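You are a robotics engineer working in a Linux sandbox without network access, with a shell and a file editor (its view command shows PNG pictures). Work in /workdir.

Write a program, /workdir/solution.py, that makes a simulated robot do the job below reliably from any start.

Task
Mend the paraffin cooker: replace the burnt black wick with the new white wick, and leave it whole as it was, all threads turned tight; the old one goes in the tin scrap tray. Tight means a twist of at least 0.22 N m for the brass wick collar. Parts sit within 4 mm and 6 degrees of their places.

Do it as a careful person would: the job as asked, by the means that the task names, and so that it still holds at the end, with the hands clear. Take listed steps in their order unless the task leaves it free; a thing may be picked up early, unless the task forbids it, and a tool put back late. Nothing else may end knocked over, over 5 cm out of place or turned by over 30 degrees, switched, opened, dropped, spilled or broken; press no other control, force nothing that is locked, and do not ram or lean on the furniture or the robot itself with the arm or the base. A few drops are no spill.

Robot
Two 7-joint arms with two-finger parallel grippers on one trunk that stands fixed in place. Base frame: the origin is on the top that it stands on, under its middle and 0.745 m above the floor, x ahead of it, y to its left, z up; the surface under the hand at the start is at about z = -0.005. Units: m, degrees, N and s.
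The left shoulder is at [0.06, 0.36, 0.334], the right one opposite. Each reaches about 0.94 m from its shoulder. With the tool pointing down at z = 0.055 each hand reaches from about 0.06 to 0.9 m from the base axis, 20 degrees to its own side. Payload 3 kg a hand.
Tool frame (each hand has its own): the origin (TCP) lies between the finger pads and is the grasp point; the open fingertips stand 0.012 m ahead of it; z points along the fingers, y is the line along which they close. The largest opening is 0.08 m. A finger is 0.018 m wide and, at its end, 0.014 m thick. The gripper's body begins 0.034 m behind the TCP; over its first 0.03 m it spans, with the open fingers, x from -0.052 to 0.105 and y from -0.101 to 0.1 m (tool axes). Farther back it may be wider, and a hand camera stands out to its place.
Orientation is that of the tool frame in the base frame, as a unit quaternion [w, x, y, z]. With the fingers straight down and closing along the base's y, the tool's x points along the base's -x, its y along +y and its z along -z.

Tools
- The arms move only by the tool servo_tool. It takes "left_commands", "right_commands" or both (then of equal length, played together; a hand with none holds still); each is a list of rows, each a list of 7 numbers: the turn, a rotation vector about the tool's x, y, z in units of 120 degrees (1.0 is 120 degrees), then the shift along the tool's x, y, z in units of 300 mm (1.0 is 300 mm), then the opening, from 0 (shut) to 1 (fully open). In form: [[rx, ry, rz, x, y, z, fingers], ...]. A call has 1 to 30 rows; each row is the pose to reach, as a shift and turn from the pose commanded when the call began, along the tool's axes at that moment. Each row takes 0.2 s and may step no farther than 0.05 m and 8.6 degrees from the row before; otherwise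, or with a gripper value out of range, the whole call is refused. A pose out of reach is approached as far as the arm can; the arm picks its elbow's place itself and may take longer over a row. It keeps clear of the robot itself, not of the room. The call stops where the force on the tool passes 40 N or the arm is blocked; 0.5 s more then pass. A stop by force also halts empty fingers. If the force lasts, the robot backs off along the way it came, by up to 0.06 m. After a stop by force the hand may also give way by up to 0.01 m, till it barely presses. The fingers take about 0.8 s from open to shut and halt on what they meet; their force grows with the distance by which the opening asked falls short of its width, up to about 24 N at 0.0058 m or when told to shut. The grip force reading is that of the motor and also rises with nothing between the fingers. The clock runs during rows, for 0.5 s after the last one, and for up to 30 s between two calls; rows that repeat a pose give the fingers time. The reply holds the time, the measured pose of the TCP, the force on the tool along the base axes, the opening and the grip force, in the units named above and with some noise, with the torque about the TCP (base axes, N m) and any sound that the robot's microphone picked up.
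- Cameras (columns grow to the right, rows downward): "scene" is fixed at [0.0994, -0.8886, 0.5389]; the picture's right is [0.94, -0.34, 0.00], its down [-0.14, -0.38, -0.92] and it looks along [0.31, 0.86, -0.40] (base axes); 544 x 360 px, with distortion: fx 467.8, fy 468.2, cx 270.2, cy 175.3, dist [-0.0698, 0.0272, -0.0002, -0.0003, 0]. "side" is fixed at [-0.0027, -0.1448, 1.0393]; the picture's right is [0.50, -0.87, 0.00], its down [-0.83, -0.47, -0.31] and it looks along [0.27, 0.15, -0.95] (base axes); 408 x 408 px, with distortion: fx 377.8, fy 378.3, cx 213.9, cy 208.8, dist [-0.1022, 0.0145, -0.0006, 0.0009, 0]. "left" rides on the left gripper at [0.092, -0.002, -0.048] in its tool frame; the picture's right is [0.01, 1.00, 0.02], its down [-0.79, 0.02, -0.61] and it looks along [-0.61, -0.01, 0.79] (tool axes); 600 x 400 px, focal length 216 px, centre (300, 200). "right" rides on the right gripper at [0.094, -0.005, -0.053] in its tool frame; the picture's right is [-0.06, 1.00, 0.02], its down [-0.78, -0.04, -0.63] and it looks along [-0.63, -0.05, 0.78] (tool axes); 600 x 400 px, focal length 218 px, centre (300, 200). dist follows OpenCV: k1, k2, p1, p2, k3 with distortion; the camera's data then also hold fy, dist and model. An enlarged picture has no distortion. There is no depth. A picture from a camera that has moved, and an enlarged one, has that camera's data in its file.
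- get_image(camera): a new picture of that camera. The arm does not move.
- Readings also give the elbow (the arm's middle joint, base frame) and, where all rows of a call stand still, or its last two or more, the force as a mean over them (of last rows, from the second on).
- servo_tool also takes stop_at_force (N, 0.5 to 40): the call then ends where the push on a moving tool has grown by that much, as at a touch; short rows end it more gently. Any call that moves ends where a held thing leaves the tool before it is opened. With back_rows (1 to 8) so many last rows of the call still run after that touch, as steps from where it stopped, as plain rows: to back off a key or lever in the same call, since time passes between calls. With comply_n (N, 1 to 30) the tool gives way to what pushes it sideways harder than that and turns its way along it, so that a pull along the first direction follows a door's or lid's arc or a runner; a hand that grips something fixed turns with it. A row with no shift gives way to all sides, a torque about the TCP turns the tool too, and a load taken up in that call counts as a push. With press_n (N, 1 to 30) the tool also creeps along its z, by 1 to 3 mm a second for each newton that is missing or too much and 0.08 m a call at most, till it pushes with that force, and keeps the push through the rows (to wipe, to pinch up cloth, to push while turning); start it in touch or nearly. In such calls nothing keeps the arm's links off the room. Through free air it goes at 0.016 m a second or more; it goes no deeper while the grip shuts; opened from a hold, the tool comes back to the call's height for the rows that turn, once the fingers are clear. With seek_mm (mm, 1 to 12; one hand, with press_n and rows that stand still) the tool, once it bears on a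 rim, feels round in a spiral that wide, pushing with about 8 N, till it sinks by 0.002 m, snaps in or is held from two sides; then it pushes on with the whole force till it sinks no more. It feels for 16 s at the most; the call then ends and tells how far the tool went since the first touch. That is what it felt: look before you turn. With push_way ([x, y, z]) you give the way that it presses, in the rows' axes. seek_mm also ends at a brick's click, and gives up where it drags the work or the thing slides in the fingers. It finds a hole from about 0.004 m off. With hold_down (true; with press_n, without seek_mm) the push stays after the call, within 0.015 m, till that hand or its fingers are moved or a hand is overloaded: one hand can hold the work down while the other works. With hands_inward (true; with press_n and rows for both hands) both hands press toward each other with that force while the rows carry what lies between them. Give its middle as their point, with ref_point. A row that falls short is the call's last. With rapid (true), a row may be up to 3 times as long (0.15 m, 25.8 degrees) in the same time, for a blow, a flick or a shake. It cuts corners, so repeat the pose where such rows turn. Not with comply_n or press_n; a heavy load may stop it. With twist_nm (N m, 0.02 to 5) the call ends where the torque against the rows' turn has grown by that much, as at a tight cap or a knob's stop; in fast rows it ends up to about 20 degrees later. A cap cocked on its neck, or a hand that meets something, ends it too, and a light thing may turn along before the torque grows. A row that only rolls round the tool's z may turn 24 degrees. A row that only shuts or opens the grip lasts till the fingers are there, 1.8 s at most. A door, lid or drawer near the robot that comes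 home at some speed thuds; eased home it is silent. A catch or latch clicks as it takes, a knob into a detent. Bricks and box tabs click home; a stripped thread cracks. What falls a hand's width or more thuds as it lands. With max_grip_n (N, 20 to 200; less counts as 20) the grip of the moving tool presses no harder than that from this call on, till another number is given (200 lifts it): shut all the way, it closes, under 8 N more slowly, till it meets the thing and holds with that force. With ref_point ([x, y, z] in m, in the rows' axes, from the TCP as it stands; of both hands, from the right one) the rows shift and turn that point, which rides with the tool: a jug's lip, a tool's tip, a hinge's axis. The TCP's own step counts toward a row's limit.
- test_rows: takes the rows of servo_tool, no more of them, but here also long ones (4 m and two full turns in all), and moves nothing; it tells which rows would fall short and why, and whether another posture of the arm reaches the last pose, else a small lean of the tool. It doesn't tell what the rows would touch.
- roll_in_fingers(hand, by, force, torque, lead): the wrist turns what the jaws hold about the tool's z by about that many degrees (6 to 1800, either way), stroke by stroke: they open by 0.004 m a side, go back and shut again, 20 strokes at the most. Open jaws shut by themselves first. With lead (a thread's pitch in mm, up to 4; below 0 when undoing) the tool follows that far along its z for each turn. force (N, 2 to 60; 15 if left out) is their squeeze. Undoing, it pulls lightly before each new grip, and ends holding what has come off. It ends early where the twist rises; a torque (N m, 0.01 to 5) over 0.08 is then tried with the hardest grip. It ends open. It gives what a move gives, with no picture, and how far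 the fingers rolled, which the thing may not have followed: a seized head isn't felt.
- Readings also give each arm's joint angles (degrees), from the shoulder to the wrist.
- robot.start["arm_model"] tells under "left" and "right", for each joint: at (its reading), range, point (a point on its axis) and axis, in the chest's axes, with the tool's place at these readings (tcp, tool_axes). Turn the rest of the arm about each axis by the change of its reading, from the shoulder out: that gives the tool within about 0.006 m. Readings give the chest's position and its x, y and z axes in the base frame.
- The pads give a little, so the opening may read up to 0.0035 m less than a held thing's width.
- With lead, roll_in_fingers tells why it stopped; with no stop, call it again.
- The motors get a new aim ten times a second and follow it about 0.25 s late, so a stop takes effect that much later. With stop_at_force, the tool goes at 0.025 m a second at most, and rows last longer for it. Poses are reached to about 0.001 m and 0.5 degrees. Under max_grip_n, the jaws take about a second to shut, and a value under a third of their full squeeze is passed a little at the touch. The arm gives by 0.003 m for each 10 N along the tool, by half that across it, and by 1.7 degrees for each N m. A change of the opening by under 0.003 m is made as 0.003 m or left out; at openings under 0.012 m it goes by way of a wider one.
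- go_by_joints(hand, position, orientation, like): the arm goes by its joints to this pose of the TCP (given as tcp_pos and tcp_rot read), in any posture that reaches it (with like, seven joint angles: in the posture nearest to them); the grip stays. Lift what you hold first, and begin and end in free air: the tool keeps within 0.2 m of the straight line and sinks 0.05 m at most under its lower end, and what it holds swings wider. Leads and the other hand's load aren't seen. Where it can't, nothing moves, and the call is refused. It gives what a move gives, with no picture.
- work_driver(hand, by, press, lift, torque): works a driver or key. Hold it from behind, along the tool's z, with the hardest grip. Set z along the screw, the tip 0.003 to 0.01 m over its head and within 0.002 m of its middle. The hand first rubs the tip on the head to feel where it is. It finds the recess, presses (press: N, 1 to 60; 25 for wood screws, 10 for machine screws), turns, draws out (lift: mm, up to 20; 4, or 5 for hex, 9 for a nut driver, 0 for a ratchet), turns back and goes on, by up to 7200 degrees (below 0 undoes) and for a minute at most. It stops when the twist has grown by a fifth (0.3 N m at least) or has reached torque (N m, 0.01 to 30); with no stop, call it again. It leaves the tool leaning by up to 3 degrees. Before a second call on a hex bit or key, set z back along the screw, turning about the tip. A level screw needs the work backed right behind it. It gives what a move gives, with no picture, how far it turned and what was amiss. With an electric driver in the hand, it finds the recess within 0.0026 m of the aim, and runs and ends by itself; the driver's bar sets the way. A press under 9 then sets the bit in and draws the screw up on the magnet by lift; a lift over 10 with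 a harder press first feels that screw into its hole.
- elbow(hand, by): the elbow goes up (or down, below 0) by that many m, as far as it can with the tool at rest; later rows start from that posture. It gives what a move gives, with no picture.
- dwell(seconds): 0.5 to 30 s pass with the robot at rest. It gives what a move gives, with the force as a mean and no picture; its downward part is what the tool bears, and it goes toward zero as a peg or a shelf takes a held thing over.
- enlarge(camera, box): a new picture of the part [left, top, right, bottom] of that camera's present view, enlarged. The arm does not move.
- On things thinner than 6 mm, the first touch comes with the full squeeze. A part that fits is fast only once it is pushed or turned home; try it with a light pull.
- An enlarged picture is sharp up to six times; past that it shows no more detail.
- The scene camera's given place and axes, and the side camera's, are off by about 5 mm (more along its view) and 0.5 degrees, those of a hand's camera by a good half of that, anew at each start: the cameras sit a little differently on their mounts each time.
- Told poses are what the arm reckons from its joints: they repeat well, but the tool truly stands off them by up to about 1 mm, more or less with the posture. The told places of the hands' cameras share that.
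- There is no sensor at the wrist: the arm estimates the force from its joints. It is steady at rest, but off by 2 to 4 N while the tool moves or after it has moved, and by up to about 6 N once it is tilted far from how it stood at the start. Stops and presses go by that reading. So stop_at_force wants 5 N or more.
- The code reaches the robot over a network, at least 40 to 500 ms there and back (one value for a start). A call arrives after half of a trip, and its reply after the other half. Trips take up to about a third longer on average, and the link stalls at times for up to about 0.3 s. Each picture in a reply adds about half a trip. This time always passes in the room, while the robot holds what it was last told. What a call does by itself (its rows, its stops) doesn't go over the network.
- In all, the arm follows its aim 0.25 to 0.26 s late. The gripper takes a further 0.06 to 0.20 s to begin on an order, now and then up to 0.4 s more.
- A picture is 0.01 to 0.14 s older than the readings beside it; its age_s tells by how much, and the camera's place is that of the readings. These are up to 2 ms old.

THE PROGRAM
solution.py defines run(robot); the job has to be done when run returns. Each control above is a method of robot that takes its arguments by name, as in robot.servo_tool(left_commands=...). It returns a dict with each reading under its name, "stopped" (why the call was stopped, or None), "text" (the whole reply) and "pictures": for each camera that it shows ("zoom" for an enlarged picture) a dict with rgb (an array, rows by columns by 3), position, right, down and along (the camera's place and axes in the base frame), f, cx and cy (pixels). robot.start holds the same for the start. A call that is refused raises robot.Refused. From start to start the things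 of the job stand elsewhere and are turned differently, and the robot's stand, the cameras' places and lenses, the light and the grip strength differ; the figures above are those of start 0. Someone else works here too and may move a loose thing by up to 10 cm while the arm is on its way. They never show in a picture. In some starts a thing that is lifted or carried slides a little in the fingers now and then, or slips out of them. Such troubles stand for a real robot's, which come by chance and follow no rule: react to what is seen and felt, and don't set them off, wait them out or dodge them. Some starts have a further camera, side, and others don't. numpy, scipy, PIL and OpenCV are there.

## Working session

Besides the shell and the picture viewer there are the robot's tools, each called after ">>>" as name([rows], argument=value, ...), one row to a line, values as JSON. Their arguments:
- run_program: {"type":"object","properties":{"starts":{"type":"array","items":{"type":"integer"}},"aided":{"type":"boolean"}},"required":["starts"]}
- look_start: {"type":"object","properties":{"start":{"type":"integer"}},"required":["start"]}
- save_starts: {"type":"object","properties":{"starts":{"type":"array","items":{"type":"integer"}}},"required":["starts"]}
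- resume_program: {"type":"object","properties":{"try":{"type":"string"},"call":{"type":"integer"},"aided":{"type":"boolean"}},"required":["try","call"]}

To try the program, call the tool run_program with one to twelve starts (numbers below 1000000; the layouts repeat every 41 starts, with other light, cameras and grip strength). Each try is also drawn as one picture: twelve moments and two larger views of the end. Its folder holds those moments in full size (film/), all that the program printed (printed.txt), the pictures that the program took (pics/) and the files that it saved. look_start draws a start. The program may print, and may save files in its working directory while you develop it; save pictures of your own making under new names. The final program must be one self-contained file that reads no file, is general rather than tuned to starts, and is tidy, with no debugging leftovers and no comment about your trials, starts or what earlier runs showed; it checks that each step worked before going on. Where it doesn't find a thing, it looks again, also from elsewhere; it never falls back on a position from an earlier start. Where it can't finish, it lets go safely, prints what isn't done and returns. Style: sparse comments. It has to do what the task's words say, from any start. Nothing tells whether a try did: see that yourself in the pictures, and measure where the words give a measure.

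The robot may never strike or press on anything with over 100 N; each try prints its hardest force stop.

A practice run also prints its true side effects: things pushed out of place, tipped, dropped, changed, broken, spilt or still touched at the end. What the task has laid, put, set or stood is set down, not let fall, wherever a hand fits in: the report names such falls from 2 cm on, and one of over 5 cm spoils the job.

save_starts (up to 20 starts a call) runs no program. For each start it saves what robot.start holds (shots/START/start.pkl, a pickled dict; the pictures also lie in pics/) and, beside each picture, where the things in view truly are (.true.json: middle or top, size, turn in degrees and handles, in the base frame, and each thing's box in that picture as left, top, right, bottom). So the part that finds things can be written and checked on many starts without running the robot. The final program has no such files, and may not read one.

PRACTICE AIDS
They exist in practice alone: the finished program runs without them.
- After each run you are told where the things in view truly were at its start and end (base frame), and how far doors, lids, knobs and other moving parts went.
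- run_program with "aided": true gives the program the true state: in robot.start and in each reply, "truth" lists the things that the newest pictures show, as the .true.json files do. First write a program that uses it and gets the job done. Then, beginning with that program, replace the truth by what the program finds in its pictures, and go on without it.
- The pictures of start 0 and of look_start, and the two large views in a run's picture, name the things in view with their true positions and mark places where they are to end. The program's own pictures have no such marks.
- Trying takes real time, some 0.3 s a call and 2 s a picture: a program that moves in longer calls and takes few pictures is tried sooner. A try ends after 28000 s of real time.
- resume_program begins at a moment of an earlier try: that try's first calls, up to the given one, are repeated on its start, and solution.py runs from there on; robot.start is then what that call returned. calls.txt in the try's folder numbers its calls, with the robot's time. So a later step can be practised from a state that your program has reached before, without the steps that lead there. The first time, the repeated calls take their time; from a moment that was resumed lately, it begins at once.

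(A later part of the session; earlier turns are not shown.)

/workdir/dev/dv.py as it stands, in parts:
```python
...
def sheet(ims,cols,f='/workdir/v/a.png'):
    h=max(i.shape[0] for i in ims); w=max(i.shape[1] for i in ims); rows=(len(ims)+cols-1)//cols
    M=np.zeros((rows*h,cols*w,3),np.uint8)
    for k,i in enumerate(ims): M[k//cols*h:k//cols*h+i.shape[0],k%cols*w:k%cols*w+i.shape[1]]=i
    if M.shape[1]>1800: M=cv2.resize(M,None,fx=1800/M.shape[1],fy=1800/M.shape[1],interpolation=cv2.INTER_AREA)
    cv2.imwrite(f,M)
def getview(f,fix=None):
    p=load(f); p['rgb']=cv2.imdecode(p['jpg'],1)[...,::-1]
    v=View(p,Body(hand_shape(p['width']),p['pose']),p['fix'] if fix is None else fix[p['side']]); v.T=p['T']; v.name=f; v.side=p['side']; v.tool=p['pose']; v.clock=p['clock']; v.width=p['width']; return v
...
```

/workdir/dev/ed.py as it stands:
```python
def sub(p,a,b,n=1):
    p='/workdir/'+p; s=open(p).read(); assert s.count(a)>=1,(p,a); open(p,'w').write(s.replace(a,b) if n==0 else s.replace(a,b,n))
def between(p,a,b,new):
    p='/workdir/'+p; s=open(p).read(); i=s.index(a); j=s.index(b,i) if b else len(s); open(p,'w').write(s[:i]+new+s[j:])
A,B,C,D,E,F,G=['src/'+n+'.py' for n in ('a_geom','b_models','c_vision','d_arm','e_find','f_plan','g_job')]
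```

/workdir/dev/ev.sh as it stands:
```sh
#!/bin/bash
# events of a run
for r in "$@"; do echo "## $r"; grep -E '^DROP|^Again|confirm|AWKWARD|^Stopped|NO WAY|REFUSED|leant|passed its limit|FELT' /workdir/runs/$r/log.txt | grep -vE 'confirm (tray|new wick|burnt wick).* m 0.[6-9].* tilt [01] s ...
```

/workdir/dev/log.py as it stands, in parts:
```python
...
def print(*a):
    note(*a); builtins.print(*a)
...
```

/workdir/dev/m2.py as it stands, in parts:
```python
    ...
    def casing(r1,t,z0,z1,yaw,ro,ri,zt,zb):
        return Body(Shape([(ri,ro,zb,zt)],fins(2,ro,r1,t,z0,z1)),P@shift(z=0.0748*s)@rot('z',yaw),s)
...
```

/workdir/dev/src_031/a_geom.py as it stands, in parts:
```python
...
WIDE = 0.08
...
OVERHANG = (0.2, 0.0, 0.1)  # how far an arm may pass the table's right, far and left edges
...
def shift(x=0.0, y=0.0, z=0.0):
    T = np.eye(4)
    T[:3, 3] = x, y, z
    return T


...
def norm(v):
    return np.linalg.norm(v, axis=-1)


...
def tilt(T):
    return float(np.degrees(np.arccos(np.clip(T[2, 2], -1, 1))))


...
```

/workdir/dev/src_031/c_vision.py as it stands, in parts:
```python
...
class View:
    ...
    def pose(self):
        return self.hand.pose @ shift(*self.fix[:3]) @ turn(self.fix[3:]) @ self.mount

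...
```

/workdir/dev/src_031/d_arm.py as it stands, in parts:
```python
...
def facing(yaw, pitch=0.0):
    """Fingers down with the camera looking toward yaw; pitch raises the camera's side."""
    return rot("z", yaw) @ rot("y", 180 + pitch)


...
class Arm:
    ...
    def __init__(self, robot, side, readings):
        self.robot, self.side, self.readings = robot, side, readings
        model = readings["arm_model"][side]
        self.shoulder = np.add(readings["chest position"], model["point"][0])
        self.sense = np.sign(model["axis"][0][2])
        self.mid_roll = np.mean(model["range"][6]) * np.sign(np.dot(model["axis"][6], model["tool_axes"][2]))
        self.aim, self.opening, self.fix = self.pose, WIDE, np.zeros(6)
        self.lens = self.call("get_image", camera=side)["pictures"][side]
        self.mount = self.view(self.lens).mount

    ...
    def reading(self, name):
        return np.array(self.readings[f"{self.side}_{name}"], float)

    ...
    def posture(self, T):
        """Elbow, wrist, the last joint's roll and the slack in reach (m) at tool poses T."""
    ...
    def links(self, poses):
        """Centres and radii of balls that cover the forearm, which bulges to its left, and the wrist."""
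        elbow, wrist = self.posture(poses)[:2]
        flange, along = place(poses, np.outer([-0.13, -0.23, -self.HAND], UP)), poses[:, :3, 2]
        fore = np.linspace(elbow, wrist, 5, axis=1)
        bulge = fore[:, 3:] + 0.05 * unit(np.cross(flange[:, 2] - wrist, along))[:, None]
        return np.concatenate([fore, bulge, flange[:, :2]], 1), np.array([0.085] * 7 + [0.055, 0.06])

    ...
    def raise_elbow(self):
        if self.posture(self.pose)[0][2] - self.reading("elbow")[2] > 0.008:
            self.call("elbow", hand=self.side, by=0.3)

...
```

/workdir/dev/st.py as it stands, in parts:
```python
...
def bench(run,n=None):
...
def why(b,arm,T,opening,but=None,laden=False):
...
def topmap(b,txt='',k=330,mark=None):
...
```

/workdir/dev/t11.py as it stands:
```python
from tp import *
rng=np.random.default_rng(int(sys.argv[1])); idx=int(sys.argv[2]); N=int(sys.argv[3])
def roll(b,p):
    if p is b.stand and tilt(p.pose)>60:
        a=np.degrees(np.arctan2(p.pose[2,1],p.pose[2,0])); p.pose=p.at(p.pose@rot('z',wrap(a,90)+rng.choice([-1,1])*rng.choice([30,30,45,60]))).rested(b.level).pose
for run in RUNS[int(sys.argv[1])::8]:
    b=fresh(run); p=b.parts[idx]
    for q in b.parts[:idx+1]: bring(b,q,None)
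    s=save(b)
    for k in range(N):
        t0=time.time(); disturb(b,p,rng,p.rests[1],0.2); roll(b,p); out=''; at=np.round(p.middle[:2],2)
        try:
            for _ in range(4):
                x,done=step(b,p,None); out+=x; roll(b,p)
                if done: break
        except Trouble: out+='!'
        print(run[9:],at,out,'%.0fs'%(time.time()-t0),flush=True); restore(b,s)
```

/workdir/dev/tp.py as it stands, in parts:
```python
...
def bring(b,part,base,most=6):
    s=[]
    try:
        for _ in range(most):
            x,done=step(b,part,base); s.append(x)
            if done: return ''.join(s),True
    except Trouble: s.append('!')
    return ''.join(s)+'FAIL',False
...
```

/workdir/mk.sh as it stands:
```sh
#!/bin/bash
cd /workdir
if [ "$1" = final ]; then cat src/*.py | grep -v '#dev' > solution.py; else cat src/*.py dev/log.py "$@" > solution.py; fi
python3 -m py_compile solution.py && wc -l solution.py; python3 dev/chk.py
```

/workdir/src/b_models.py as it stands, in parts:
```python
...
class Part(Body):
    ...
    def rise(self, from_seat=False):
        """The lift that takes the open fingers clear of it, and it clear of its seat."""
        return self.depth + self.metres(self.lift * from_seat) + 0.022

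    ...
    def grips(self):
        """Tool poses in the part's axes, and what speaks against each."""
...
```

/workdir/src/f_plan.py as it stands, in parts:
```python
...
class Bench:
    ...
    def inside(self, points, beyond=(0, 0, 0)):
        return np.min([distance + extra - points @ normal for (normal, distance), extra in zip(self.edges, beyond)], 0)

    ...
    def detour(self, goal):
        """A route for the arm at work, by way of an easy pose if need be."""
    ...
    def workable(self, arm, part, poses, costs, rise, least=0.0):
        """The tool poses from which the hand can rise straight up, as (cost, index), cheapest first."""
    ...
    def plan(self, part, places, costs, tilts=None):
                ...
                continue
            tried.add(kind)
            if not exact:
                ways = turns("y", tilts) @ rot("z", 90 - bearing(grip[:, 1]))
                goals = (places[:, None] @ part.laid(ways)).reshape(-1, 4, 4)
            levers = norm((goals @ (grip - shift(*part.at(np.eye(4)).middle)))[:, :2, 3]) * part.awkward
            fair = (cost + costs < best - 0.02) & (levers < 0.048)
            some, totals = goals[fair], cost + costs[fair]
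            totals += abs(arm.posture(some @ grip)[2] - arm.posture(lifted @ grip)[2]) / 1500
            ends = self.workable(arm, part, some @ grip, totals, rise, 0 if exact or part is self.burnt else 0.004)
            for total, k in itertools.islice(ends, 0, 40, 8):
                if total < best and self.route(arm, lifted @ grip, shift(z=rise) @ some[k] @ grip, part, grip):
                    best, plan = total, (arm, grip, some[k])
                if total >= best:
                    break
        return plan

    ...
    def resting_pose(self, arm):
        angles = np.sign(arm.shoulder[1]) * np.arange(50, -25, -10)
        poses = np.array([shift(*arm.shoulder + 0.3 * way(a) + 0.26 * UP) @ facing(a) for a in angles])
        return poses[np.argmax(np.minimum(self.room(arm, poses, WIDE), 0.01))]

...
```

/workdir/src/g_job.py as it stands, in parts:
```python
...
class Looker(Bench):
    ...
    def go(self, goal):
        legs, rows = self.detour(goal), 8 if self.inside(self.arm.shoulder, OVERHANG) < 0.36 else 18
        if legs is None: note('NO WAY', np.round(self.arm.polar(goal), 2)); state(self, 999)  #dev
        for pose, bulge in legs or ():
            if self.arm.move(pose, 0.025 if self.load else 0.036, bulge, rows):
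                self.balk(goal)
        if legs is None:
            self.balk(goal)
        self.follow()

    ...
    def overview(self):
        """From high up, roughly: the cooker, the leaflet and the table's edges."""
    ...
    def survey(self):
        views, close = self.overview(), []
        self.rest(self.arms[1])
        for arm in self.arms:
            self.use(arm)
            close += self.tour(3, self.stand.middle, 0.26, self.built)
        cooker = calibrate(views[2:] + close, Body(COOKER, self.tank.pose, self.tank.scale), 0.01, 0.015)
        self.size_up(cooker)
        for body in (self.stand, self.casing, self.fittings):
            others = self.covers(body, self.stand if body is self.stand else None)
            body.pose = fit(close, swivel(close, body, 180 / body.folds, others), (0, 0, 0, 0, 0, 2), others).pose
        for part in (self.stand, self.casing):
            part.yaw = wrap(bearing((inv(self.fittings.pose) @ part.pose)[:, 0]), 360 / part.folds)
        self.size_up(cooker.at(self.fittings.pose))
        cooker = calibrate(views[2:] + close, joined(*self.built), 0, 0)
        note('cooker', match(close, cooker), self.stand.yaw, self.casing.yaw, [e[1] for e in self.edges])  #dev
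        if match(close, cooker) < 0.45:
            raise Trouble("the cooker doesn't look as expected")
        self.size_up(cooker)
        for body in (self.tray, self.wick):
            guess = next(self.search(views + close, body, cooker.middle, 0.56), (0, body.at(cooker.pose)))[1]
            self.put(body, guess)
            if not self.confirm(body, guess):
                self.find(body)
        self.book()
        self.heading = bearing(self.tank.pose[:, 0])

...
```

>>> run_program(starts=[124,125,126,127,128,129,130,131,132,133,134,135], aided=true)

```text
start 124: the program ran to its end; ended at 1356 s after 707 calls; force stops 0; side effects: none; picture: runs/034_start124/film.png
truly, at the start (base frame, m): green paraffin cooker tank middle [0.259, -0.116, 0.047], turned -108.0 degrees; new white wick middle [0.313, 0.091, 0.016], turned 103.0 degrees; flanged outer sleeve middle [0.259, -0.116, 0.113], turned -108.0 degrees; orange burner casing middle [0.259, -0.116, 0.114], turned -108.0 degrees; flame spreader middle [0.259, -0.116, 0.158], turned -108.0 degrees; black pot stand middle [0.259, -0.116, 0.122], turned -108.0 degrees; brass wick collar middle [0.259, -0.116, 0.065], turned -108.0 degrees; tin scrap tray top [0.397, 0.199, 0.003], turned -105.0 degrees; paraffin cooker leaflet middle [0.595, -0.017, 0.125], turned -92.0 degrees; tin scrap tray middle [0.397, 0.199, 0.011], turned -105.0 degrees
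truly, at the end (base frame, m): green paraffin cooker tank middle [0.254, -0.112, 0.047], turned -116.0 degrees; new white wick middle [0.255, -0.112, 0.076], turned 72.0 degrees; narrow inner sleeve middle [0.254, -0.112, 0.118], turned -118.0 degrees; flanged outer sleeve middle [0.254, -0.111, 0.113], turned -115.0 degrees; orange burner casing middle [0.254, -0.112, 0.114], turned -116.0 degrees; flame spreader middle [0.253, -0.112, 0.158], turned -122.0 degrees; black pot stand middle [0.254, -0.112, 0.122], turned -116.0 degrees; brass wick collar middle [0.254, -0.112, 0.065], turned 131.0 degrees; burnt black wick middle [0.397, 0.2, 0.019], turned -104.0 degrees; tin scrap tray top [0.397, 0.199, 0.003], turned -105.0 degrees

start 125: the program ran to its end; ended at 1196 s after 581 calls; force stops 0; side effects: none; picture: runs/034_start125/film.png
truly, at the start (base frame, m): green paraffin cooker tank middle [0.306, -0.185, 0.041], turned -109.0 degrees; new white wick middle [0.137, 0.073, 0.01], turned 161.0 degrees; flanged outer sleeve middle [0.306, -0.185, 0.105], turned -109.0 degrees; orange burner casing middle [0.306, -0.185, 0.106], turned -109.0 degrees; flame spreader middle [0.306, -0.185, 0.149], turned -109.0 degrees; black pot stand middle [0.306, -0.185, 0.114], turned -109.0 degrees; brass wick collar middle [0.306, -0.185, 0.058], turned -109.0 degrees; tin scrap tray top [0.268, 0.127, -0.002], turned 148.0 degrees; paraffin cooker leaflet middle [0.583, -0.155, 0.122], turned -93.0 degrees
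truly, at the end (base frame, m): green paraffin cooker tank middle [0.303, -0.188, 0.041], turned -117.0 degrees; new white wick middle [0.303, -0.188, 0.069], turned 134.0 degrees; narrow inner sleeve middle [0.303, -0.188, 0.111], turned -116.0 degrees; flanged outer sleeve middle [0.303, -0.188, 0.105], turned -109.0 degrees; orange burner casing middle [0.303, -0.188, 0.106], turned -117.0 degrees; flame spreader middle [0.302, -0.188, 0.149], turned -118.0 degrees; black pot stand middle [0.303, -0.189, 0.114], turned -117.0 degrees; brass wick collar middle [0.303, -0.188, 0.058], turned 128.0 degrees; burnt black wick middle [0.268, 0.126, 0.014], turned 155.0 degrees; tin scrap tray top [0.268, 0.127, -0.002], turned 148.0 degrees

start 126: the program ran to its end; ended at 1940 s after 853 calls; force stops 0; side effects: none; picture: runs/034_start126/film.png
truly, at the start (base frame, m): green paraffin cooker tank middle [0.29, -0.195, 0.035], turned -68.0 degrees; new white wick middle [0.262, 0.042, 0.006], turned 79.0 degrees; flanged outer sleeve middle [0.29, -0.195, 0.097], turned -68.0 degrees; orange burner casing middle [0.29, -0.195, 0.098], turned -68.0 degrees; flame spreader middle [0.29, -0.195, 0.139], turned -68.0 degrees; black pot stand middle [0.29, -0.195, 0.105], turned -68.0 degrees; brass wick collar middle [0.29, -0.195, 0.052], turned -68.0 degrees; tin scrap tray top [0.225, 0.203, -0.006], turned -48.0 degrees; paraffin cooker leaflet middle [0.574, -0.036, 0.125], turned -85.0 degrees
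truly, at the end (base frame, m): green paraffin cooker tank middle [0.289, -0.195, 0.035], turned -72.0 degrees; new white wick middle [0.289, -0.195, 0.062], turned -34.0 degrees; narrow inner sleeve middle [0.288, -0.194, 0.102], turned -74.0 degrees; flanged outer sleeve middle [0.289, -0.194, 0.097], turned -70.0 degrees; orange burner casing middle [0.288, -0.194, 0.098], turned -72.0 degrees; flame spreader middle [0.289, -0.194, 0.139], turned -71.0 degrees; black pot stand middle [0.288, -0.194, 0.105], turned -72.0 degrees; brass wick collar middle [0.289, -0.195, 0.052], turned -89.0 degrees; burnt black wick middle [0.224, 0.204, 0.009], turned 10.0 degrees; tin scrap tray top [0.225, 0.203, -0.006], turned -48.0 degrees

start 127: the program ran to its end; ended at 1181 s after 587 calls; force stops 0; side effects: none; picture: runs/034_start127/film.png
truly, at the start (base frame, m): green paraffin cooker tank middle [0.258, -0.122, 0.042], turned -120.0 degrees; new white wick middle [0.301, 0.199, 0.012], turned -23.0 degrees; flanged outer sleeve middle [0.258, -0.122, 0.104], turned -120.0 degrees; orange burner casing middle [0.258, -0.122, 0.105], turned -120.0 degrees; flame spreader middle [0.258, -0.122, 0.147], turned -120.0 degrees; black pot stand middle [0.258, -0.122, 0.113], turned -120.0 degrees; brass wick collar middle [0.258, -0.122, 0.059], turned -120.0 degrees; tin scrap tray top [0.312, 0.368, 0.001], turned -98.0 degrees; paraffin cooker leaflet middle [0.609, -0.1, 0.14], turned -70.0 degrees
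truly, at the end (base frame, m): green paraffin cooker tank middle [0.259, -0.122, 0.042], turned -128.0 degrees; new white wick middle [0.258, -0.122, 0.069], turned -61.0 degrees; narrow inner sleeve middle [0.258, -0.122, 0.109], turned -129.0 degrees; flanged outer sleeve middle [0.258, -0.122, 0.104], turned -137.0 degrees; orange burner casing middle [0.258, -0.122, 0.105], turned -129.0 degrees; flame spreader middle [0.258, -0.122, 0.147], turned -129.0 degrees; black pot stand middle [0.258, -0.122, 0.113], turned -129.0 degrees; brass wick collar middle [0.259, -0.122, 0.059], turned 162.0 degrees; burnt black wick middle [0.323, 0.367, 0.016], turned -53.0 degrees; tin scrap tray top [0.312, 0.368, 0.001], turned -98.0 degrees

start 128: the program ran to its end; ended at 1647 s after 722 calls; force stops 0; side effects: none; picture: runs/034_start128/film.png
truly, at the start (base frame, m): green paraffin cooker tank middle [0.267, -0.235, 0.044], turned -66.0 degrees; new white wick middle [0.173, -0.005, 0.014], turned 95.0 degrees; flanged outer sleeve middle [0.267, -0.235, 0.107], turned -66.0 degrees; orange burner casing middle [0.267, -0.235, 0.108], turned -66.0 degrees; flame spreader middle [0.267, -0.235, 0.15], turned -66.0 degrees; black pot stand middle [0.267, -0.235, 0.115], turned -66.0 degrees; brass wick collar middle [0.267, -0.235, 0.061], turned -66.0 degrees; tin scrap tray top [0.159, 0.161, 0.002], turned -93.0 degrees; paraffin cooker leaflet middle [0.6, -0.13, 0.134], turned -98.0 degrees
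truly, at the end (base frame, m): green paraffin cooker tank middle [0.266, -0.234, 0.044], turned -71.0 degrees; new white wick middle [0.265, -0.233, 0.072], turned 114.0 degrees; narrow inner sleeve middle [0.266, -0.234, 0.112], turned -70.0 degrees; flanged outer sleeve middle [0.266, -0.234, 0.107], turned -74.0 degrees; orange burner casing middle [0.266, -0.233, 0.108], turned -71.0 degrees; flame spreader middle [0.265, -0.234, 0.15], turned -71.0 degrees; black pot stand middle [0.266, -0.233, 0.115], turned -71.0 degrees; brass wick collar middle [0.266, -0.234, 0.061], turned 33.0 degrees; burnt black wick middle [0.168, 0.161, 0.017], turned -137.0 degrees; tin scrap tray top [0.159, 0.161, 0.002], turned -93.0 degrees

start 129: the program ran to its end; ended at 1483 s after 681 calls; force stops 0; side effects: none; picture: runs/034_start129/film.png
truly, at the start (base frame, m): green paraffin cooker tank middle [0.216, -0.08, 0.037], turned -85.0 degrees; new white wick middle [0.35, 0.149, 0.008], turned 45.0 degrees; flanged outer sleeve middle [0.216, -0.08, 0.098], turned -85.0 degrees; orange burner casing middle [0.216, -0.08, 0.099], turned -85.0 degrees; flame spreader middle [0.216, -0.08, 0.139], turned -85.0 degrees; black pot stand middle [0.216, -0.08, 0.106], turned -85.0 degrees; brass wick collar middle [0.216, -0.08, 0.053], turned -85.0 degrees; tin scrap tray top [0.31, 0.3, -0.003], turned -107.0 degrees; paraffin cooker leaflet middle [0.596, -0.066, 0.125], turned -85.0 degrees; tin scrap tray middle [0.31, 0.3, 0.005], turned -107.0 degrees
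truly, at the end (base frame, m): green paraffin cooker tank middle [0.208, -0.073, 0.037], turned -93.0 degrees; new white wick middle [0.208, -0.073, 0.064], turned 3.0 degrees; flanged outer sleeve middle [0.208, -0.073, 0.098], turned -93.0 degrees; orange burner casing middle [0.208, -0.073, 0.099], turned -94.0 degrees; flame spreader middle [0.208, -0.072, 0.139], turned -93.0 degrees; black pot stand middle [0.208, -0.073, 0.106], turned -93.0 degrees; brass wick collar middle [0.208, -0.073, 0.053], turned 27.0 degrees; burnt black wick middle [0.321, 0.296, 0.012], turned -93.0 degrees; tin scrap tray top [0.31, 0.3, -0.003], turned -107.0 degrees

start 130: the program ran to its end; ended at 1233 s after 628 calls; force stops 0; side effects: none; picture: runs/034_start130/film.png
truly, at the start (base frame, m): green paraffin cooker tank middle [0.218, -0.173, 0.035], turned -100.0 degrees; new white wick middle [0.151, 0.04, 0.006], turned -38.0 degrees; flanged outer sleeve middle [0.218, -0.173, 0.097], turned -100.0 degrees; orange burner casing middle [0.218, -0.173, 0.097], turned -100.0 degrees; flame spreader middle [0.218, -0.173, 0.138], turned -100.0 degrees; black pot stand middle [0.218, -0.173, 0.105], turned -100.0 degrees; brass wick collar middle [0.218, -0.173, 0.052], turned -100.0 degrees; tin scrap tray top [0.263, 0.145, -0.005], turned 88.0 degrees; paraffin cooker leaflet middle [0.49, -0.19, 0.116], turned -96.0 degrees
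truly, at the end (base frame, m): green paraffin cooker tank middle [0.213, -0.17, 0.035], turned -105.0 degrees; new white wick middle [0.213, -0.171, 0.062], turned -8.0 degrees; narrow inner sleeve middle [0.213, -0.17, 0.102], turned -104.0 degrees; flanged outer sleeve middle [0.213, -0.171, 0.097], turned -105.0 degrees; orange burner casing middle [0.213, -0.171, 0.097], turned -105.0 degrees; flame spreader middle [0.212, -0.171, 0.138], turned -106.0 degrees; black pot stand middle [0.213, -0.171, 0.105], turned -105.0 degrees; brass wick collar middle [0.213, -0.17, 0.052], turned -139.0 degrees; burnt black wick middle [0.265, 0.146, 0.01], turned -122.0 degrees; tin scrap tray top [0.263, 0.145, -0.005], turned 88.0 degrees

start 131: the program ran to its end; ended at 1809 s after 786 calls; force stops 0; side effects: none; picture: runs/034_start131/film.png
truly, at the start (base frame, m): green paraffin cooker tank middle [0.229, -0.183, 0.038], turned -118.0 degrees; new white wick middle [0.257, -0.011, 0.009], turned -33.0 degrees; flanged outer sleeve middle [0.229, -0.183, 0.1], turned -118.0 degrees; orange burner casing middle [0.229, -0.183, 0.101], turned -118.0 degrees; flame spreader middle [0.229, -0.183, 0.141], turned -118.0 degrees; black pot stand middle [0.229, -0.183, 0.108], turned -118.0 degrees; brass wick collar middle [0.229, -0.183, 0.055], turned -118.0 degrees; tin scrap tray top [0.292, 0.097, -0.002], turned -114.0 degrees; paraffin cooker leaflet middle [0.6, -0.157, 0.137], turned -85.0 degrees; tin scrap tray middle [0.292, 0.097, 0.006], turned -114.0 degrees
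truly, at the end (base frame, m): green paraffin cooker tank middle [0.223, -0.177, 0.038], turned -130.0 degrees; new white wick middle [0.223, -0.177, 0.065], turned -43.0 degrees; narrow inner sleeve middle [0.223, -0.177, 0.105], turned -123.0 degrees; flanged outer sleeve middle [0.223, -0.177, 0.1], turned -132.0 degrees; orange burner casing middle [0.223, -0.177, 0.101], turned -130.0 degrees; flame spreader middle [0.223, -0.176, 0.141], turned -129.0 degrees; black pot stand middle [0.224, -0.177, 0.108], turned -129.0 degrees; brass wick collar middle [0.223, -0.177, 0.055], turned 146.0 degrees; burnt black wick middle [0.294, 0.098, 0.013], turned -114.0 degrees; tin scrap tray top [0.292, 0.097, -0.002], turned -114.0 degrees

start 132: the program ran to its end; ended at 1826 s after 889 calls; force stops 1, the hardest at 45 N; side effects: none; picture: runs/034_start132/film.png
truly, at the start (base frame, m): green paraffin cooker tank middle [0.244, -0.105, 0.04], turned -106.0 degrees; new white wick middle [0.342, 0.132, 0.008], turned -139.0 degrees; flanged outer sleeve middle [0.244, -0.105, 0.109], turned -106.0 degrees; orange burner casing middle [0.244, -0.105, 0.11], turned -106.0 degrees; flame spreader middle [0.244, -0.105, 0.156], turned -106.0 degrees; black pot stand middle [0.244, -0.105, 0.119], turned -106.0 degrees; brass wick collar middle [0.244, -0.105, 0.059], turned -106.0 degrees; tin scrap tray top [0.27, 0.311, -0.005], turned -83.0 degrees; paraffin cooker leaflet middle [0.592, -0.028, 0.12], turned -89.0 degrees
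truly, at the end (base frame, m): green paraffin cooker tank middle [0.239, -0.095, 0.04], turned -109.0 degrees; new white wick middle [0.239, -0.095, 0.071], turned 101.0 degrees; narrow inner sleeve middle [0.239, -0.095, 0.115], turned -109.0 degrees; flanged outer sleeve middle [0.239, -0.095, 0.109], turned -100.0 degrees; orange burner casing middle [0.239, -0.095, 0.11], turned -109.0 degrees; flame spreader middle [0.238, -0.095, 0.156], turned -110.0 degrees; black pot stand middle [0.239, -0.095, 0.119], turned -109.0 degrees; brass wick collar middle [0.239, -0.095, 0.059], turned 96.0 degrees; burnt black wick middle [0.27, 0.312, 0.012], turned -22.0 degrees; tin scrap tray top [0.27, 0.311, -0.005], turned -83.0 degrees

start 133: the program ran to its end; ended at 1251 s after 633 calls; force stops 0; side effects: none; picture: runs/034_start133/film.png
truly, at the start (base frame, m): green paraffin cooker tank middle [0.291, -0.174, 0.043], turned -107.0 degrees; new white wick middle [0.186, 0.03, 0.014], turned -54.0 degrees; flanged outer sleeve middle [0.291, -0.174, 0.105], turned -107.0 degrees; orange burner casing middle [0.291, -0.174, 0.106], turned -107.0 degrees; flame spreader middle [0.291, -0.174, 0.147], turned -107.0 degrees; black pot stand middle [0.291, -0.174, 0.113], turned -107.0 degrees; brass wick collar middle [0.291, -0.174, 0.06], turned -107.0 degrees; tin scrap tray top [0.367, 0.089, 0.002], turned -72.0 degrees; paraffin cooker leaflet middle [0.608, -0.095, 0.133], turned -97.0 degrees; tin scrap tray middle [0.367, 0.089, 0.01], turned -72.0 degrees
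truly, at the end (base frame, m): green paraffin cooker tank middle [0.288, -0.175, 0.043], turned -113.0 degrees; new white wick middle [0.288, -0.175, 0.07], turned -60.0 degrees; flanged outer sleeve middle [0.287, -0.175, 0.105], turned -112.0 degrees; orange burner casing middle [0.287, -0.175, 0.106], turned -113.0 degrees; flame spreader middle [0.288, -0.175, 0.147], turned -113.0 degrees; black pot stand middle [0.288, -0.174, 0.113], turned -113.0 degrees; brass wick collar middle [0.288, -0.175, 0.06], turned -98.0 degrees; burnt black wick middle [0.366, 0.089, 0.018], turned 32.0 degrees; tin scrap tray top [0.367, 0.089, 0.002], turned -72.0 degrees

start 134: the program ran to its end; ended at 1488 s after 731 calls; force stops 0; side effects: none; picture: runs/034_start134/film.png
truly, at the start (base frame, m): green paraffin cooker tank middle [0.19, -0.155, 0.037], turned -109.0 degrees; new white wick middle [0.098, 0.042, 0.006], turned 27.0 degrees; flanged outer sleeve middle [0.19, -0.155, 0.103], turned -109.0 degrees; orange burner casing middle [0.19, -0.155, 0.104], turned -109.0 degrees; flame spreader middle [0.19, -0.155, 0.147], turned -109.0 degrees; black pot stand middle [0.19, -0.155, 0.112], turned -109.0 degrees; brass wick collar middle [0.19, -0.155, 0.055], turned -109.0 degrees; tin scrap tray top [0.22, 0.059, -0.006], turned 85.0 degrees; paraffin cooker leaflet middle [0.438, -0.143, 0.133], turned -92.0 degrees; tin scrap tray middle [0.22, 0.059, 0.002], turned 85.0 degrees
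truly, at the end (base frame, m): green paraffin cooker tank middle [0.186, -0.15, 0.037], turned -103.0 degrees; new white wick middle [0.187, -0.15, 0.066], turned 62.0 degrees; flanged outer sleeve middle [0.186, -0.151, 0.103], turned -104.0 degrees; orange burner casing middle [0.186, -0.151, 0.104], turned -104.0 degrees; flame spreader middle [0.187, -0.151, 0.147], turned -104.0 degrees; black pot stand middle [0.186, -0.151, 0.112], turned -104.0 degrees; brass wick collar middle [0.186, -0.15, 0.055], turned -20.0 degrees; burnt black wick middle [0.218, 0.059, 0.01], turned -109.0 degrees; tin scrap tray top [0.22, 0.059, -0.006], turned 85.0 degrees

start 135: the program ran to its end; ended at 1296 s after 684 calls; force stops 0; side effects: none; picture: runs/034_start135/film.png
truly, at the start (base frame, m): green paraffin cooker tank middle [0.233, -0.123, 0.043], turned -133.0 degrees; new white wick middle [0.202, 0.195, 0.012], turned -163.0 degrees; flanged outer sleeve middle [0.233, -0.123, 0.108], turned -133.0 degrees; orange burner casing middle [0.233, -0.123, 0.109], turned -133.0 degrees; flame spreader middle [0.233, -0.123, 0.153], turned -133.0 degrees; black pot stand middle [0.233, -0.123, 0.117], turned -133.0 degrees; brass wick collar middle [0.233, -0.123, 0.061], turned -133.0 degrees; paraffin cooker leaflet middle [0.576, -0.164, 0.136], turned -83.0 degrees
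truly, at the end (base frame, m): green paraffin cooker tank middle [0.231, -0.12, 0.043], turned -141.0 degrees; new white wick middle [0.231, -0.12, 0.072], turned 162.0 degrees; flanged outer sleeve middle [0.231, -0.119, 0.108], turned -141.0 degrees; orange burner casing middle [0.231, -0.119, 0.109], turned -140.0 degrees; flame spreader middle [0.231, -0.12, 0.153], turned -141.0 degrees; black pot stand middle [0.231, -0.12, 0.117], turned -140.0 degrees; brass wick collar middle [0.231, -0.12, 0.061], turned -55.0 degrees; burnt black wick middle [0.355, 0.156, 0.016], turned -97.0 degrees; tin scrap tray top [0.354, 0.156, 0.0], turned -91.0 degrees
```

```bash
cd /workdir; dev/ev.sh $(cd runs; ls -d 034_*) | uniq -c | head -70
```

```text
      1 ## 034_start124
      1 Again pot stand Lost [] lower/go 183
      1  confirm pot stand v23 m 0.82 [ 463 -553 69.] tilt 0 err [0.2 0.4] z 0.6 yaw -0.2 tilt 0
      1 Again flame spreader Lost [] lower/go 259
      1  confirm flame spreader v30 m 0.76 [ 606 -367 12.] tilt 0 err [-0 -0.5] z -0.9 tilt 0
      1 ## 034_start125
      1 ## 034_start126
      1 Again collar Lost [] take/creep 620
      1  confirm collar v52 m 0.93 [ 291 -195 56.] tilt 0 err [ 0.2 -0 ] z 0.0 tilt 0
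      1 Again collar Again ['collar'] take/approach/see 1240
      1  confirm collar v93 m 0.87 [576 354 0.] tilt 0 err [0.5 0.1] z 0.5 tilt 0
      1 Again casing Lost [] lower/go 1691
      1  confirm casing v124 m 0.93 [ 217 -655 24.] tilt 0 err [0.1 0.1] z 0.9 yaw 0.1 tilt 0
      1 ## 034_start127
      1 ## 034_start128
      1 Again outer sleeve Again ['outer sleeve'] take/approach/see 1322
      1  confirm outer sleeve v94 m 0.81 [ 222 -743 33.] tilt 0 err [-0.2 -0.6] z -0.6 tilt 0
      1 ## 034_start129
      1 ## 034_start130
      1 ## 034_start131
      1 Again casing Lost [] lower/go 289
      1  confirm casing v31 m 0.87 [ 363 -837 27.] tilt 180 err [ 0.3 -0.5] z 0.0 yaw -0.5 tilt 180
      1 == casing None right 165 [ 0.236 -0.728] AWKWARD 180 -> 90 95
      1  confirm casing v40 m 0.83 [ 224 -703 31.] tilt 90 err [ 0.7 -0.3] z 25.5 yaw -0.2 tilt 90
      1 == casing None right 140 [ 0.276 -0.768] AWKWARD 90 -> 90 126
      1  confirm casing v49 m 0.83 [ 257 -743 31.] tilt 90 err [ 0.2 -0.1] z 28.6 yaw -0.2 tilt 90
      1 == casing None right 140 [ 0.196 -0.768] AWKWARD 90 -> 90 156
      1  confirm casing v58 m 0.85 [ 176 -742 31.] tilt 90 err [0.4 0.1] z 26.4 yaw -0.5 tilt 90
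      1 == casing None right 140 [ 0.156 -0.728] AWKWARD 90 -> 90 207
      1  confirm casing v67 m 0.83 [ 141 -698 31.] tilt 90 err [ 0.2 -0.4] z 27.4 yaw 0.2 tilt 90
      1 == casing None right 140 [ 0.208 -0.644] AWKWARD 90 -> 90 238
      1  confirm casing v76 m 0.8 [ 180 -659 31.] tilt 90 err [ 0.1 -0.6] z 28.7 yaw -0.1 tilt 90
      1 == casing None right 25 [ 0.26 -0.66] AWKWARD 90 -> 0 289
      1 ## 034_start132
      1 Again collar Lost [] take/creep 608
      1  confirm collar v52 m 0.91 [ 245 -104 65.] tilt 0 err [-0.1 -0.3] z -0.0 tilt 0
      1 Again new wick Again ['new wick'] take/approach/see 1105
      1  ! stopped in row 1 (left hand): the force on the tool passed its limit at 45 N (the readings are from after the stop)
      1 ## 034_start133
      1 Again casing Again ['casing'] take/approach/see 1036
      1  confirm casing v95 m 0.93 [ 152 -741 31.] tilt 0 err [-0.5 0.5] z -1.0 yaw 0.0 tilt 0
      1 ## 034_start134
      1 Again pot stand Again [] lower/balk 199
      1  ! the left forearm leant on something, up to 36 N | hardest press of base, trunk or arm so far: 35 N | stopped in row 7 (left han
      1 Again collar Again [] use/rest/go/balk 1170
      1 ## 034_start135
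      1 Again burnt wick Lost [] take/creep 600
```

```bash
cd /workdir && grep -B12 -A5 'passed its limit' runs/034_start132/log.txt | cut -c1-170; echo; grep -B10 -A3 'lower/balk' runs/034_start134/log.txt | cut -c1-170; echo;  grep -B7 -A9 'leant' runs/034_start134/log.txt | cut -c1-230
```

```text
    1320.4 l n 3 [240.1 -99.8  66.5] yaw -13.7 lean 0.1 -0.0 F [-1.9  1.6 -1.4] tz 0.14 w 72.3 0 el 0.05 sl 0.04 stop_at_force=10
    1322.1 l n 1 [240.1 -99.8  66.5] yaw -13.7 lean 0.1 -0.1 F [-2.   1.7 -1.3] tz 0.15 w 60.2 36 el 0.05 sl 0.04 
    1328.5 l n28 [ 241.  -100.1   65.7] yaw -203.5 lean 0.0 0.2 F [ 3.  -2.  -2.9] tz 0.18 w 60.2 36 el 0.04 sl 0.04 
stroke 190.0 5.36 None
    1329.7 l n 1 [239.9 -99.5  65.5] yaw -203.5 lean 0.0 -0.4 F [-0.6 -1.3 -3.2] tz 0.12 w 72.3 0 el 0.04 sl 0.04 
    1330.9 l n 2 [240.  -99.8  70. ] yaw -203.5 lean 0.0 -0.4 F [ 0.  -0.5 -3.5] tz 0.06 w 72.3 0 el 0.04 sl 0.05 
    1333.7 l n10 [ 240.4 -100.2   70.4] yaw -13.4 lean 0.0 0.2 F [-0.4 -2.  -2.1] tz 0.03 w 72.3 0 el 0.04 sl 0.05 stop_at_force=15
  see v103 tank m 0.67 moved [-0.3  0. ] 0.03 err [-1.   0.6] z -0.4 yaw 0.2 tilt 0 tankyaw -47 rel -3 cz [0.05, 0.072]
  cap 0.72 -47.06
  cap z 3.24 0.88
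    1335.5 l n 1 [ 240.3 -100.2   70.4] yaw -13.8 lean -0.1 0.2 F [-0.9 -2.  -2.8] tz 0.01 w 72.3 0 el 0.04 sl 0.05 stop_at_force=15
    1336.9 l n 3 [239.7 -99.2  65.6] yaw -13.9 lean -0.0 -0.2 F [ 0.7 -0.3 -2.9] tz 0.16 w 72.3 0 el 0.04 sl 0.04 stop_at_force=10
      ! stopped in row 1 (left hand): the force on the tool passed its limit at 45 N (the readings are from after the stop)
    1338.0 l n 1 [239.3 -97.8  65.7] yaw -13.3 lean 0.1 -0.1 F [-3.5  2.2  1.1] tz 0.11 w 60.5 36 el 0.04 sl 0.04 
    1339.7 l n 1 [240.  -98.6  65.3] yaw -13.2 lean 0.1 -0.1 F [ 1.5  2.3 -3.1] tz 0.25 w 60.5 36 el 0.04 sl 0.04 
    1343.7 l n16 [239.5 -99.   64.9] yaw -101.9 lean 0.1 -0.2 F [-1.4  2.2  0.4] tz 0.00 w 60.5 36 el 0.00 sl 0.04 
stroke 88.72 5.38 None
    1345.3 l n 1 [239.5 -99.1  64.9] yaw -101.9 lean -0.0 -0.2 F [ 0.6 -0.3 -2. ] tz -0.02 w 72.3 0 el 0.00 sl 0.04 

     187.8 r n19 [ 172.9 -677.7  315.6] yaw -44.9 lean -0.1 27.9 F [ 1.9  2.1 -4. ] tz 0.27 w 4.0 22 el 0.07 sl 0.12 
      ! right hand out of reach, approached as far as the arm can: row 1
     193.4 r n 9 [ 173.4 -677.2  166.8] yaw -44.8 lean -0.5 28.0 F [ 0.4  1.6 -1.4] tz 0.21 w 4.0 22 el 0.00 sl 0.12 
     194.3 r n 1 [ 173.1 -677.   166.6] yaw -44.8 lean -0.5 28.0 F [-0.8  0.5 -2.7] tz 0.09 w 4.0 22 el 0.00 sl 0.12 stop_at_force=8
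  held v20 m 0.83 slip [1.  0.1 0.8] [0.  0.4 0. ] err [0.2 0.8] z 1.2 yaw 0.1 tilt 1
     196.2 r n 4 [ 173.3 -678.2  161.4] yaw -44.9 lean 0.0 27.7 F [ 0.3  4.9 -4.1] tz 0.36 w 4.0 22 el 0.00 sl 0.12 stop_at_force=8
      ! stopped in row 9 (right hand): the force on the tool changed by as much as was asked
     198.6 r n21 [ 172.8 -677.7  150.8] yaw -44.9 lean 0.0 27.7 F [ 0.1  1.5 -1.6] tz 0.29 w 4.0 22 el 0.00 sl 0.12 stop_at_force=7
  held v21 m 0.84 slip [-0.2  0.  -0.3] [-0.  -0.1  0. ] err [0.9 0.3] z 0.6 yaw 0.0 tilt 0
down pot stand [-0.078  0.251 24.557] 0.07 
Again pot stand Again [] carry/lower/balk 199
     201.0 r n 6 [ 173.4 -678.   166.3] yaw -44.9 lean 0.0 27.7 F [ 0.9  1.6 -5.1] tz 0.03 w 4.0 22 el 0.00 sl 0.12 
== pot stand None right 28 [ 0.195 -0.7  ]  0 -> 0 71
     205.6 r n19 [ 225.9 -692.2  167.5] yaw -164.8 lean 0.1 28.0 F [ 0.8  5.8 -7.4] tz -0.15 w 4.0 22 el 0.01 sl 0.05 

    1150.8 l n 1 [ 186.3 -150.4   63.7] yaw -21.4 lean -0.2 -0.2 F [-0.6 -0.3 -0.5] tz -0.04 w 69.0 0 el 0.04 sl 0.05 
    1151.7 l n 1 [ 186.3 -150.4   63.7] yaw -21.4 lean -0.2 -0.2 F [-0.6 -0.4 -0.6] tz -0.04 w 69.0 0 el 0.04 sl 0.05 
    1153.5 l n 6 [ 186.5 -150.4  113.4] yaw -21.4 lean -0.2 -0.2 F [ 0.3 -1.8 -0.7] tz -0.21 w 69.0 0 el 0.03 sl 0.05 
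    1154.6 l n 1 [ 186.4 -150.3  113.6] yaw -21.4 lean -0.2 -0.2 F [ 0.2 -1.5 -1.1] tz -0.09 w 80.0 0 el 0.03 sl 0.05 
== inner sleeve tank right 28 [ 0.186 -0.151]  0 -> 0 157
    1162.0 l n10 [349.9 -40.3 273.9] yaw -17.6 lean -0.0 -0.1 F [-0.3 -1.2 -0.6] tz -0.09 w 80.0 0 el 0.01 sl 0.07 
    1165.8 l n10 [415.  137.9 433.7] yaw -14.1 lean 0.0 0.0 F [-1.7 -2.9 -0.7] tz -0.09 w 80.0 0 el 0.03 sl 0.09 
      ! the left forearm leant on something, up to 36 N | hardest press of base, trunk or arm so far: 35 N | stopped in row 7 (left hand): the arm was blocked (forearm on something outside)
    1168.7 l n10 [395.  238.4 522.2] yaw -11.9 lean -0.0 -0.2 F [-0.4 -2.4  0.2] tz 0.00 w 80.0 0 el 0.05 sl 0.10 
      ! hardest press of base, trunk or arm so far: 35 N
    1170.5 l n 6 [413.8 158.  450.8] yaw -13.2 lean -0.1 0.1 F [ 0.2 -2.1  0.4] tz 0.10 w 80.0 0 el 0.02 sl 0.09 
Again collar Again [] carry/use/rest/go/balk 1170
== inner sleeve tank right 28 [ 0.186 -0.151]  0 -> 0 162
      ! hardest press of base, trunk or arm so far: 35 N
    1177.2 l n 7 [439.8 222.4 522.1] yaw -12.0 lean 0.1 -0.1 F [-0.1 -2.  -1.1] tz -0.15 w 80.0 0 el 0.04 sl 0.10 
      ! hardest press of base, trunk or arm so far: 35 N
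      ! hardest press of base, trunk or arm so far: 35 N
```

```bash
cd /workdir/dev && cat > t12.py <<'EOF'
from st import *
b=bench('034_start134'); print(b.edges,b.level)
arm=b.arms[0]; T=shift(0.395,0.2384,0.5222)@facing(-11.9); print(why(b,arm,T,WIDE)); L,g=arm.links(T[None]); print(L[0],b.inside(L[0],(9,0,9))-g); print(b.resting_pose(arm)[:3,3],why(b,arm,b.resting_pose(arm),WIDE))
fs=sorted(glob.glob('/workdir/runs/034_start134/film/*')); print(fs[-3:])
sheet([topmap(b),cv2.imread(fs[-1]),cv2.imread(fs[-3])],3)
EOF
export OMP_NUM_THREADS=1; python3 t12.py; grep -n -E ' l n.* (59[0-9]|5[0-8][0-9])\.[0-9 ]\] yaw' ../runs/034_start134/log.txt | cut -c1-130; grep -l leant ../runs/0[23]*/log.txt
```

```text
[(array([-0.0915, -0.9958, -0.    ]), np.float64(0.8670372327762133)), (array([ 0.9958, -0.0915, -0.    ]), np.float64(0.6026665698961218)), (array([0.0915, 0.9958, 0.    ]), np.float64(0.4114458874588791))] -0.009837381291456719
wallL 34 HANDL0 45 PADSL0 45
[[-0.0473  0.3989  0.6399]
 [ 0.0426  0.3663  0.6622]
 [ 0.1325  0.3337  0.6846]
 [ 0.2224  0.301   0.7069]
 [ 0.3123  0.2684  0.7292]
 [ 0.2394  0.348   0.7069]
 [ 0.3293  0.3154  0.7292]
 [ 0.395   0.2384  0.6522]
 [ 0.395   0.2384  0.7522]] [0.6013 0.5088 0.4163 0.3238 0.2313 0.3111 0.2186 0.1761 0.1711]
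[0.3556 0.3078 0.594 ] wallL 23 HANDL0 45 PADSL0 45
['/workdir/runs/034_start134/film/09_1107s.png', '/workdir/runs/034_start134/film/10_1306s.png', '/workdir/runs/034_start134/film/11_1488s.png']
14:      42.4 l n10 [355.2 307.  594.2] yaw -10.2 lean -0.3 0.0 F [ 0.   0.  -1.2] tz -0.24 w 80.0 0 el 0.04 sl 0.11 
689:    1168.7 l n10 [395.  238.4 522.2] yaw -11.9 lean -0.0 -0.2 F [-0.4 -2.4  0.2] tz 0.00 w 80.0 0 el 0.05 sl 0.10 
695:    1177.2 l n 7 [439.8 222.4 522.1] yaw -12.0 lean 0.1 -0.1 F [-0.1 -2.  -1.1] tz -0.15 w 80.0 0 el 0.04 sl 0.10 
698:    1180.5 l n 7 [355.4 308.7 593.7] yaw -10.1 lean -0.1 -0.1 F [-0.7 -2.1  0.6] tz -0.09 w 80.0 0 el 0.04 sl 0.11 
../runs/022_start10/log.txt
../runs/025_start22/log.txt
../runs/028_start19/log.txt
../runs/034_start134/log.txt
```

View /workdir/v/a.png

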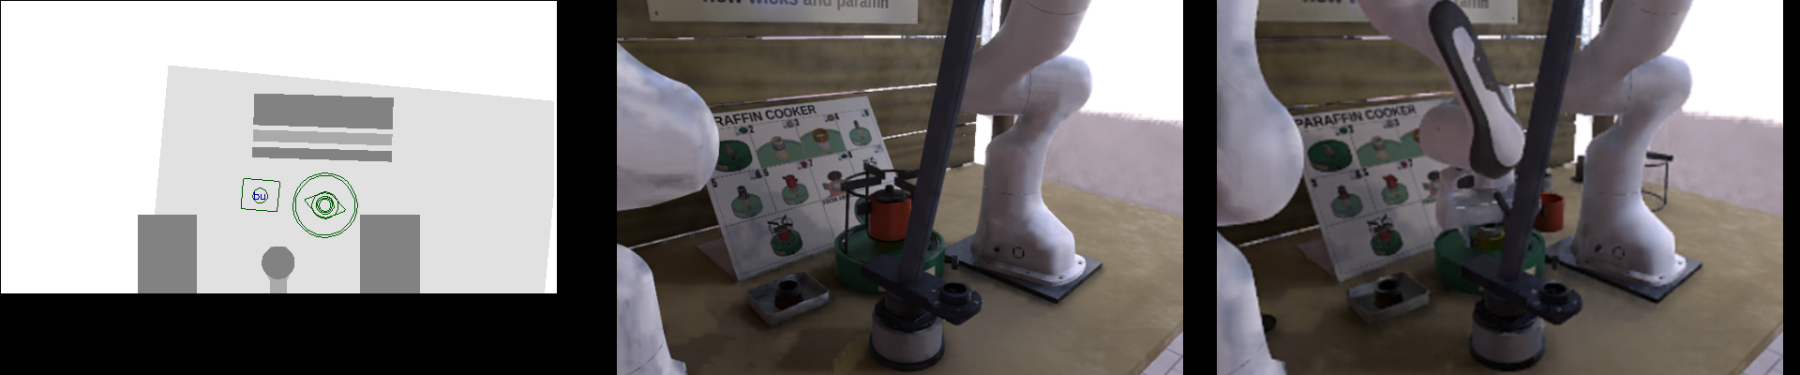

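```bash
cd /workdir/dev && cat > e7.py <<'EOF'
from ed import *
sub(D,'''        if self.posture(self.pose)[0][2] - self.reading("elbow")[2] > 0.008:''','''        if norm(self.posture(self.pose)[0] - self.reading("elbow")) > (0.025 if self.cramped else 0.06):''')
sub(D,'''self.aim, self.opening, self.fix = self.pose, WIDE, np.zeros(6)''','''self.aim, self.opening, self.fix, self.cramped = self.pose, WIDE, np.zeros(6), False''')
sub(G,'''        legs, rows = self.detour(goal), 8 if self.inside(self.arm.shoulder, OVERHANG) < 0.36 else 18
''','''        legs, rows = self.detour(goal), 7 if self.arm.cramped else 18
''')
sub(G,'''        views, close = self.overview(), []
''','''        views, close = self.overview(), []
        for arm in self.arms:
            arm.cramped = self.inside(arm.shoulder, OVERHANG) < 0.36
''')
EOF
python3 e7.py && cd .. && ./mk.sh && cd dev && cat > t13.py <<'EOF'
from tp import *
for n in (42,51,60,69):
    b=bench('034_start131',n); p=b.casing
    vs=[getview('/workdir/runs/034_start131/v%03d.pkl'%k) for k in (n-2,n-1,n)]
    p.pose=bench('034_start131',n+1).casing.pose
    out=[]
    for p.awkward in (False,True):
        g,c=p.grips(); w=list(b.workable(b.arms[1],p,p.pose@g,c,p.rise())); out.append((len(g),len(w),sorted({(round(g[k][2,3]*100),round(180-tilt(g[k]))) for _,k in w})))
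    print(n,np.round(p.pose[:3,2],2),np.round(p.pose[2,:2],2),out)
sheet([cv2.imread('/workdir/runs/034_start131/o%03d.jpg'%n) for n in (49,52,53)],3)
EOF
export OMP_NUM_THREADS=1; python3 t13.py
```

```text
2034 solution.py
42 [-0.4   0.91  0.  ] [-0.49  0.87] [(0, 0, []), (470, 68, [(0, 125), (0, 130), (0, 135), (0, 140), (0, 145), (0, 150), (0, 155), (0, 160), (1, 140), (1, 145), (1, 150), (1, 155), (1, 160)])]
51 [-0.5   0.87  0.  ] [-0.55  0.83] [(0, 0, []), (470, 39, [(0, 125), (0, 130), (0, 135), (0, 140), (0, 145), (0, 150), (0, 155), (0, 160), (1, 140), (1, 145), (1, 150), (1, 155), (1, 160)])]
60 [-0.49  0.87  0.  ] [-0.52  0.85] [(0, 0, []), (470, 70, [(0, 125), (0, 130), (0, 135), (0, 140), (0, 145), (0, 150), (0, 155), (0, 160), (1, 140), (1, 145), (1, 150), (1, 155), (1, 160)])]
69 [-0.49  0.87  0.  ] [-0.53  0.85] [(0, 0, []), (470, 69, [(0, 125), (0, 130), (0, 135), (0, 140), (0, 145), (0, 150), (0, 155), (0, 160), (1, 140), (1, 145), (1, 150), (1, 155), (1, 160)])]
```

```bash
cd /workdir/dev && cat > e8.py <<'EOF'
from ed import *
sub(F,'''            totals += abs(arm.posture(some @ grip)[2]''','''            totals += np.maximum(some[:, :2, 2] @ part.pose[:2, 2], 0) * (not exact)  # lay it another way round
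            totals += abs(arm.posture(some @ grip)[2]''')
EOF
python3 e8.py && cd .. && ./mk.sh && cd dev && cat > t13.py <<'EOF'
from tp import *
for n in (42,60):
    b=bench('034_start131',n); p=b.casing
    p.pose=bench('034_start131',n+1).casing.pose
    t0=time.time(); print(bring(b,p,None),time.time()-t0,flush=True)
EOF
export OMP_NUM_THREADS=1; (timeout 500 python3 t11.py 2 2 3 > /tmp/a.txt 2>&1 &);  python3 t13.py; timeout 400 python3 t11.py 3 3 3 > /tmp/b.txt 2>&1; cat /tmp/a.txt; echo; cat /tmp/b.txt
```

```text
2035 solution.py
('R_90R_0', True) 4.62458610534668
('R_90R_0', True) 3.9669015407562256
2 [0.25 0.4 ] L_90L_0 4s
2 [0.23 0.29] L_90L_0 7s
2 [0.34 0.35] L_0 1s
10 [ 0.06 -0.76] R_0 1s
10 [ 0.14 -0.8 ] R_90R_0 4s
10 [ 0.33 -0.73] R_90R_90R_90R_90 8s
23 [ 0.53 -0.53] R_90R_90R_90R_90 9s
23 [ 0.59 -0.7 ] R_0 1s
23 [ 0.58 -0.67] R_90R_0 8s

3 [ 0.15 -0.62] R_0 1s
3 [ 0.21 -0.58] R_0 1s
3 [ 0.1  -0.64] R_102R_20 2s
11 [ 0.3  -0.83] pot:r_0! 1s
11 [ 0.35 -0.59] pot:r_0! 1s
11 [ 0.35 -0.63] pot:r_0! 1s
36 [0.4  0.26] R_40 3s
36 [0.34 0.01] R_40 1s
36 [0.43 0.23] R_10 4s
```

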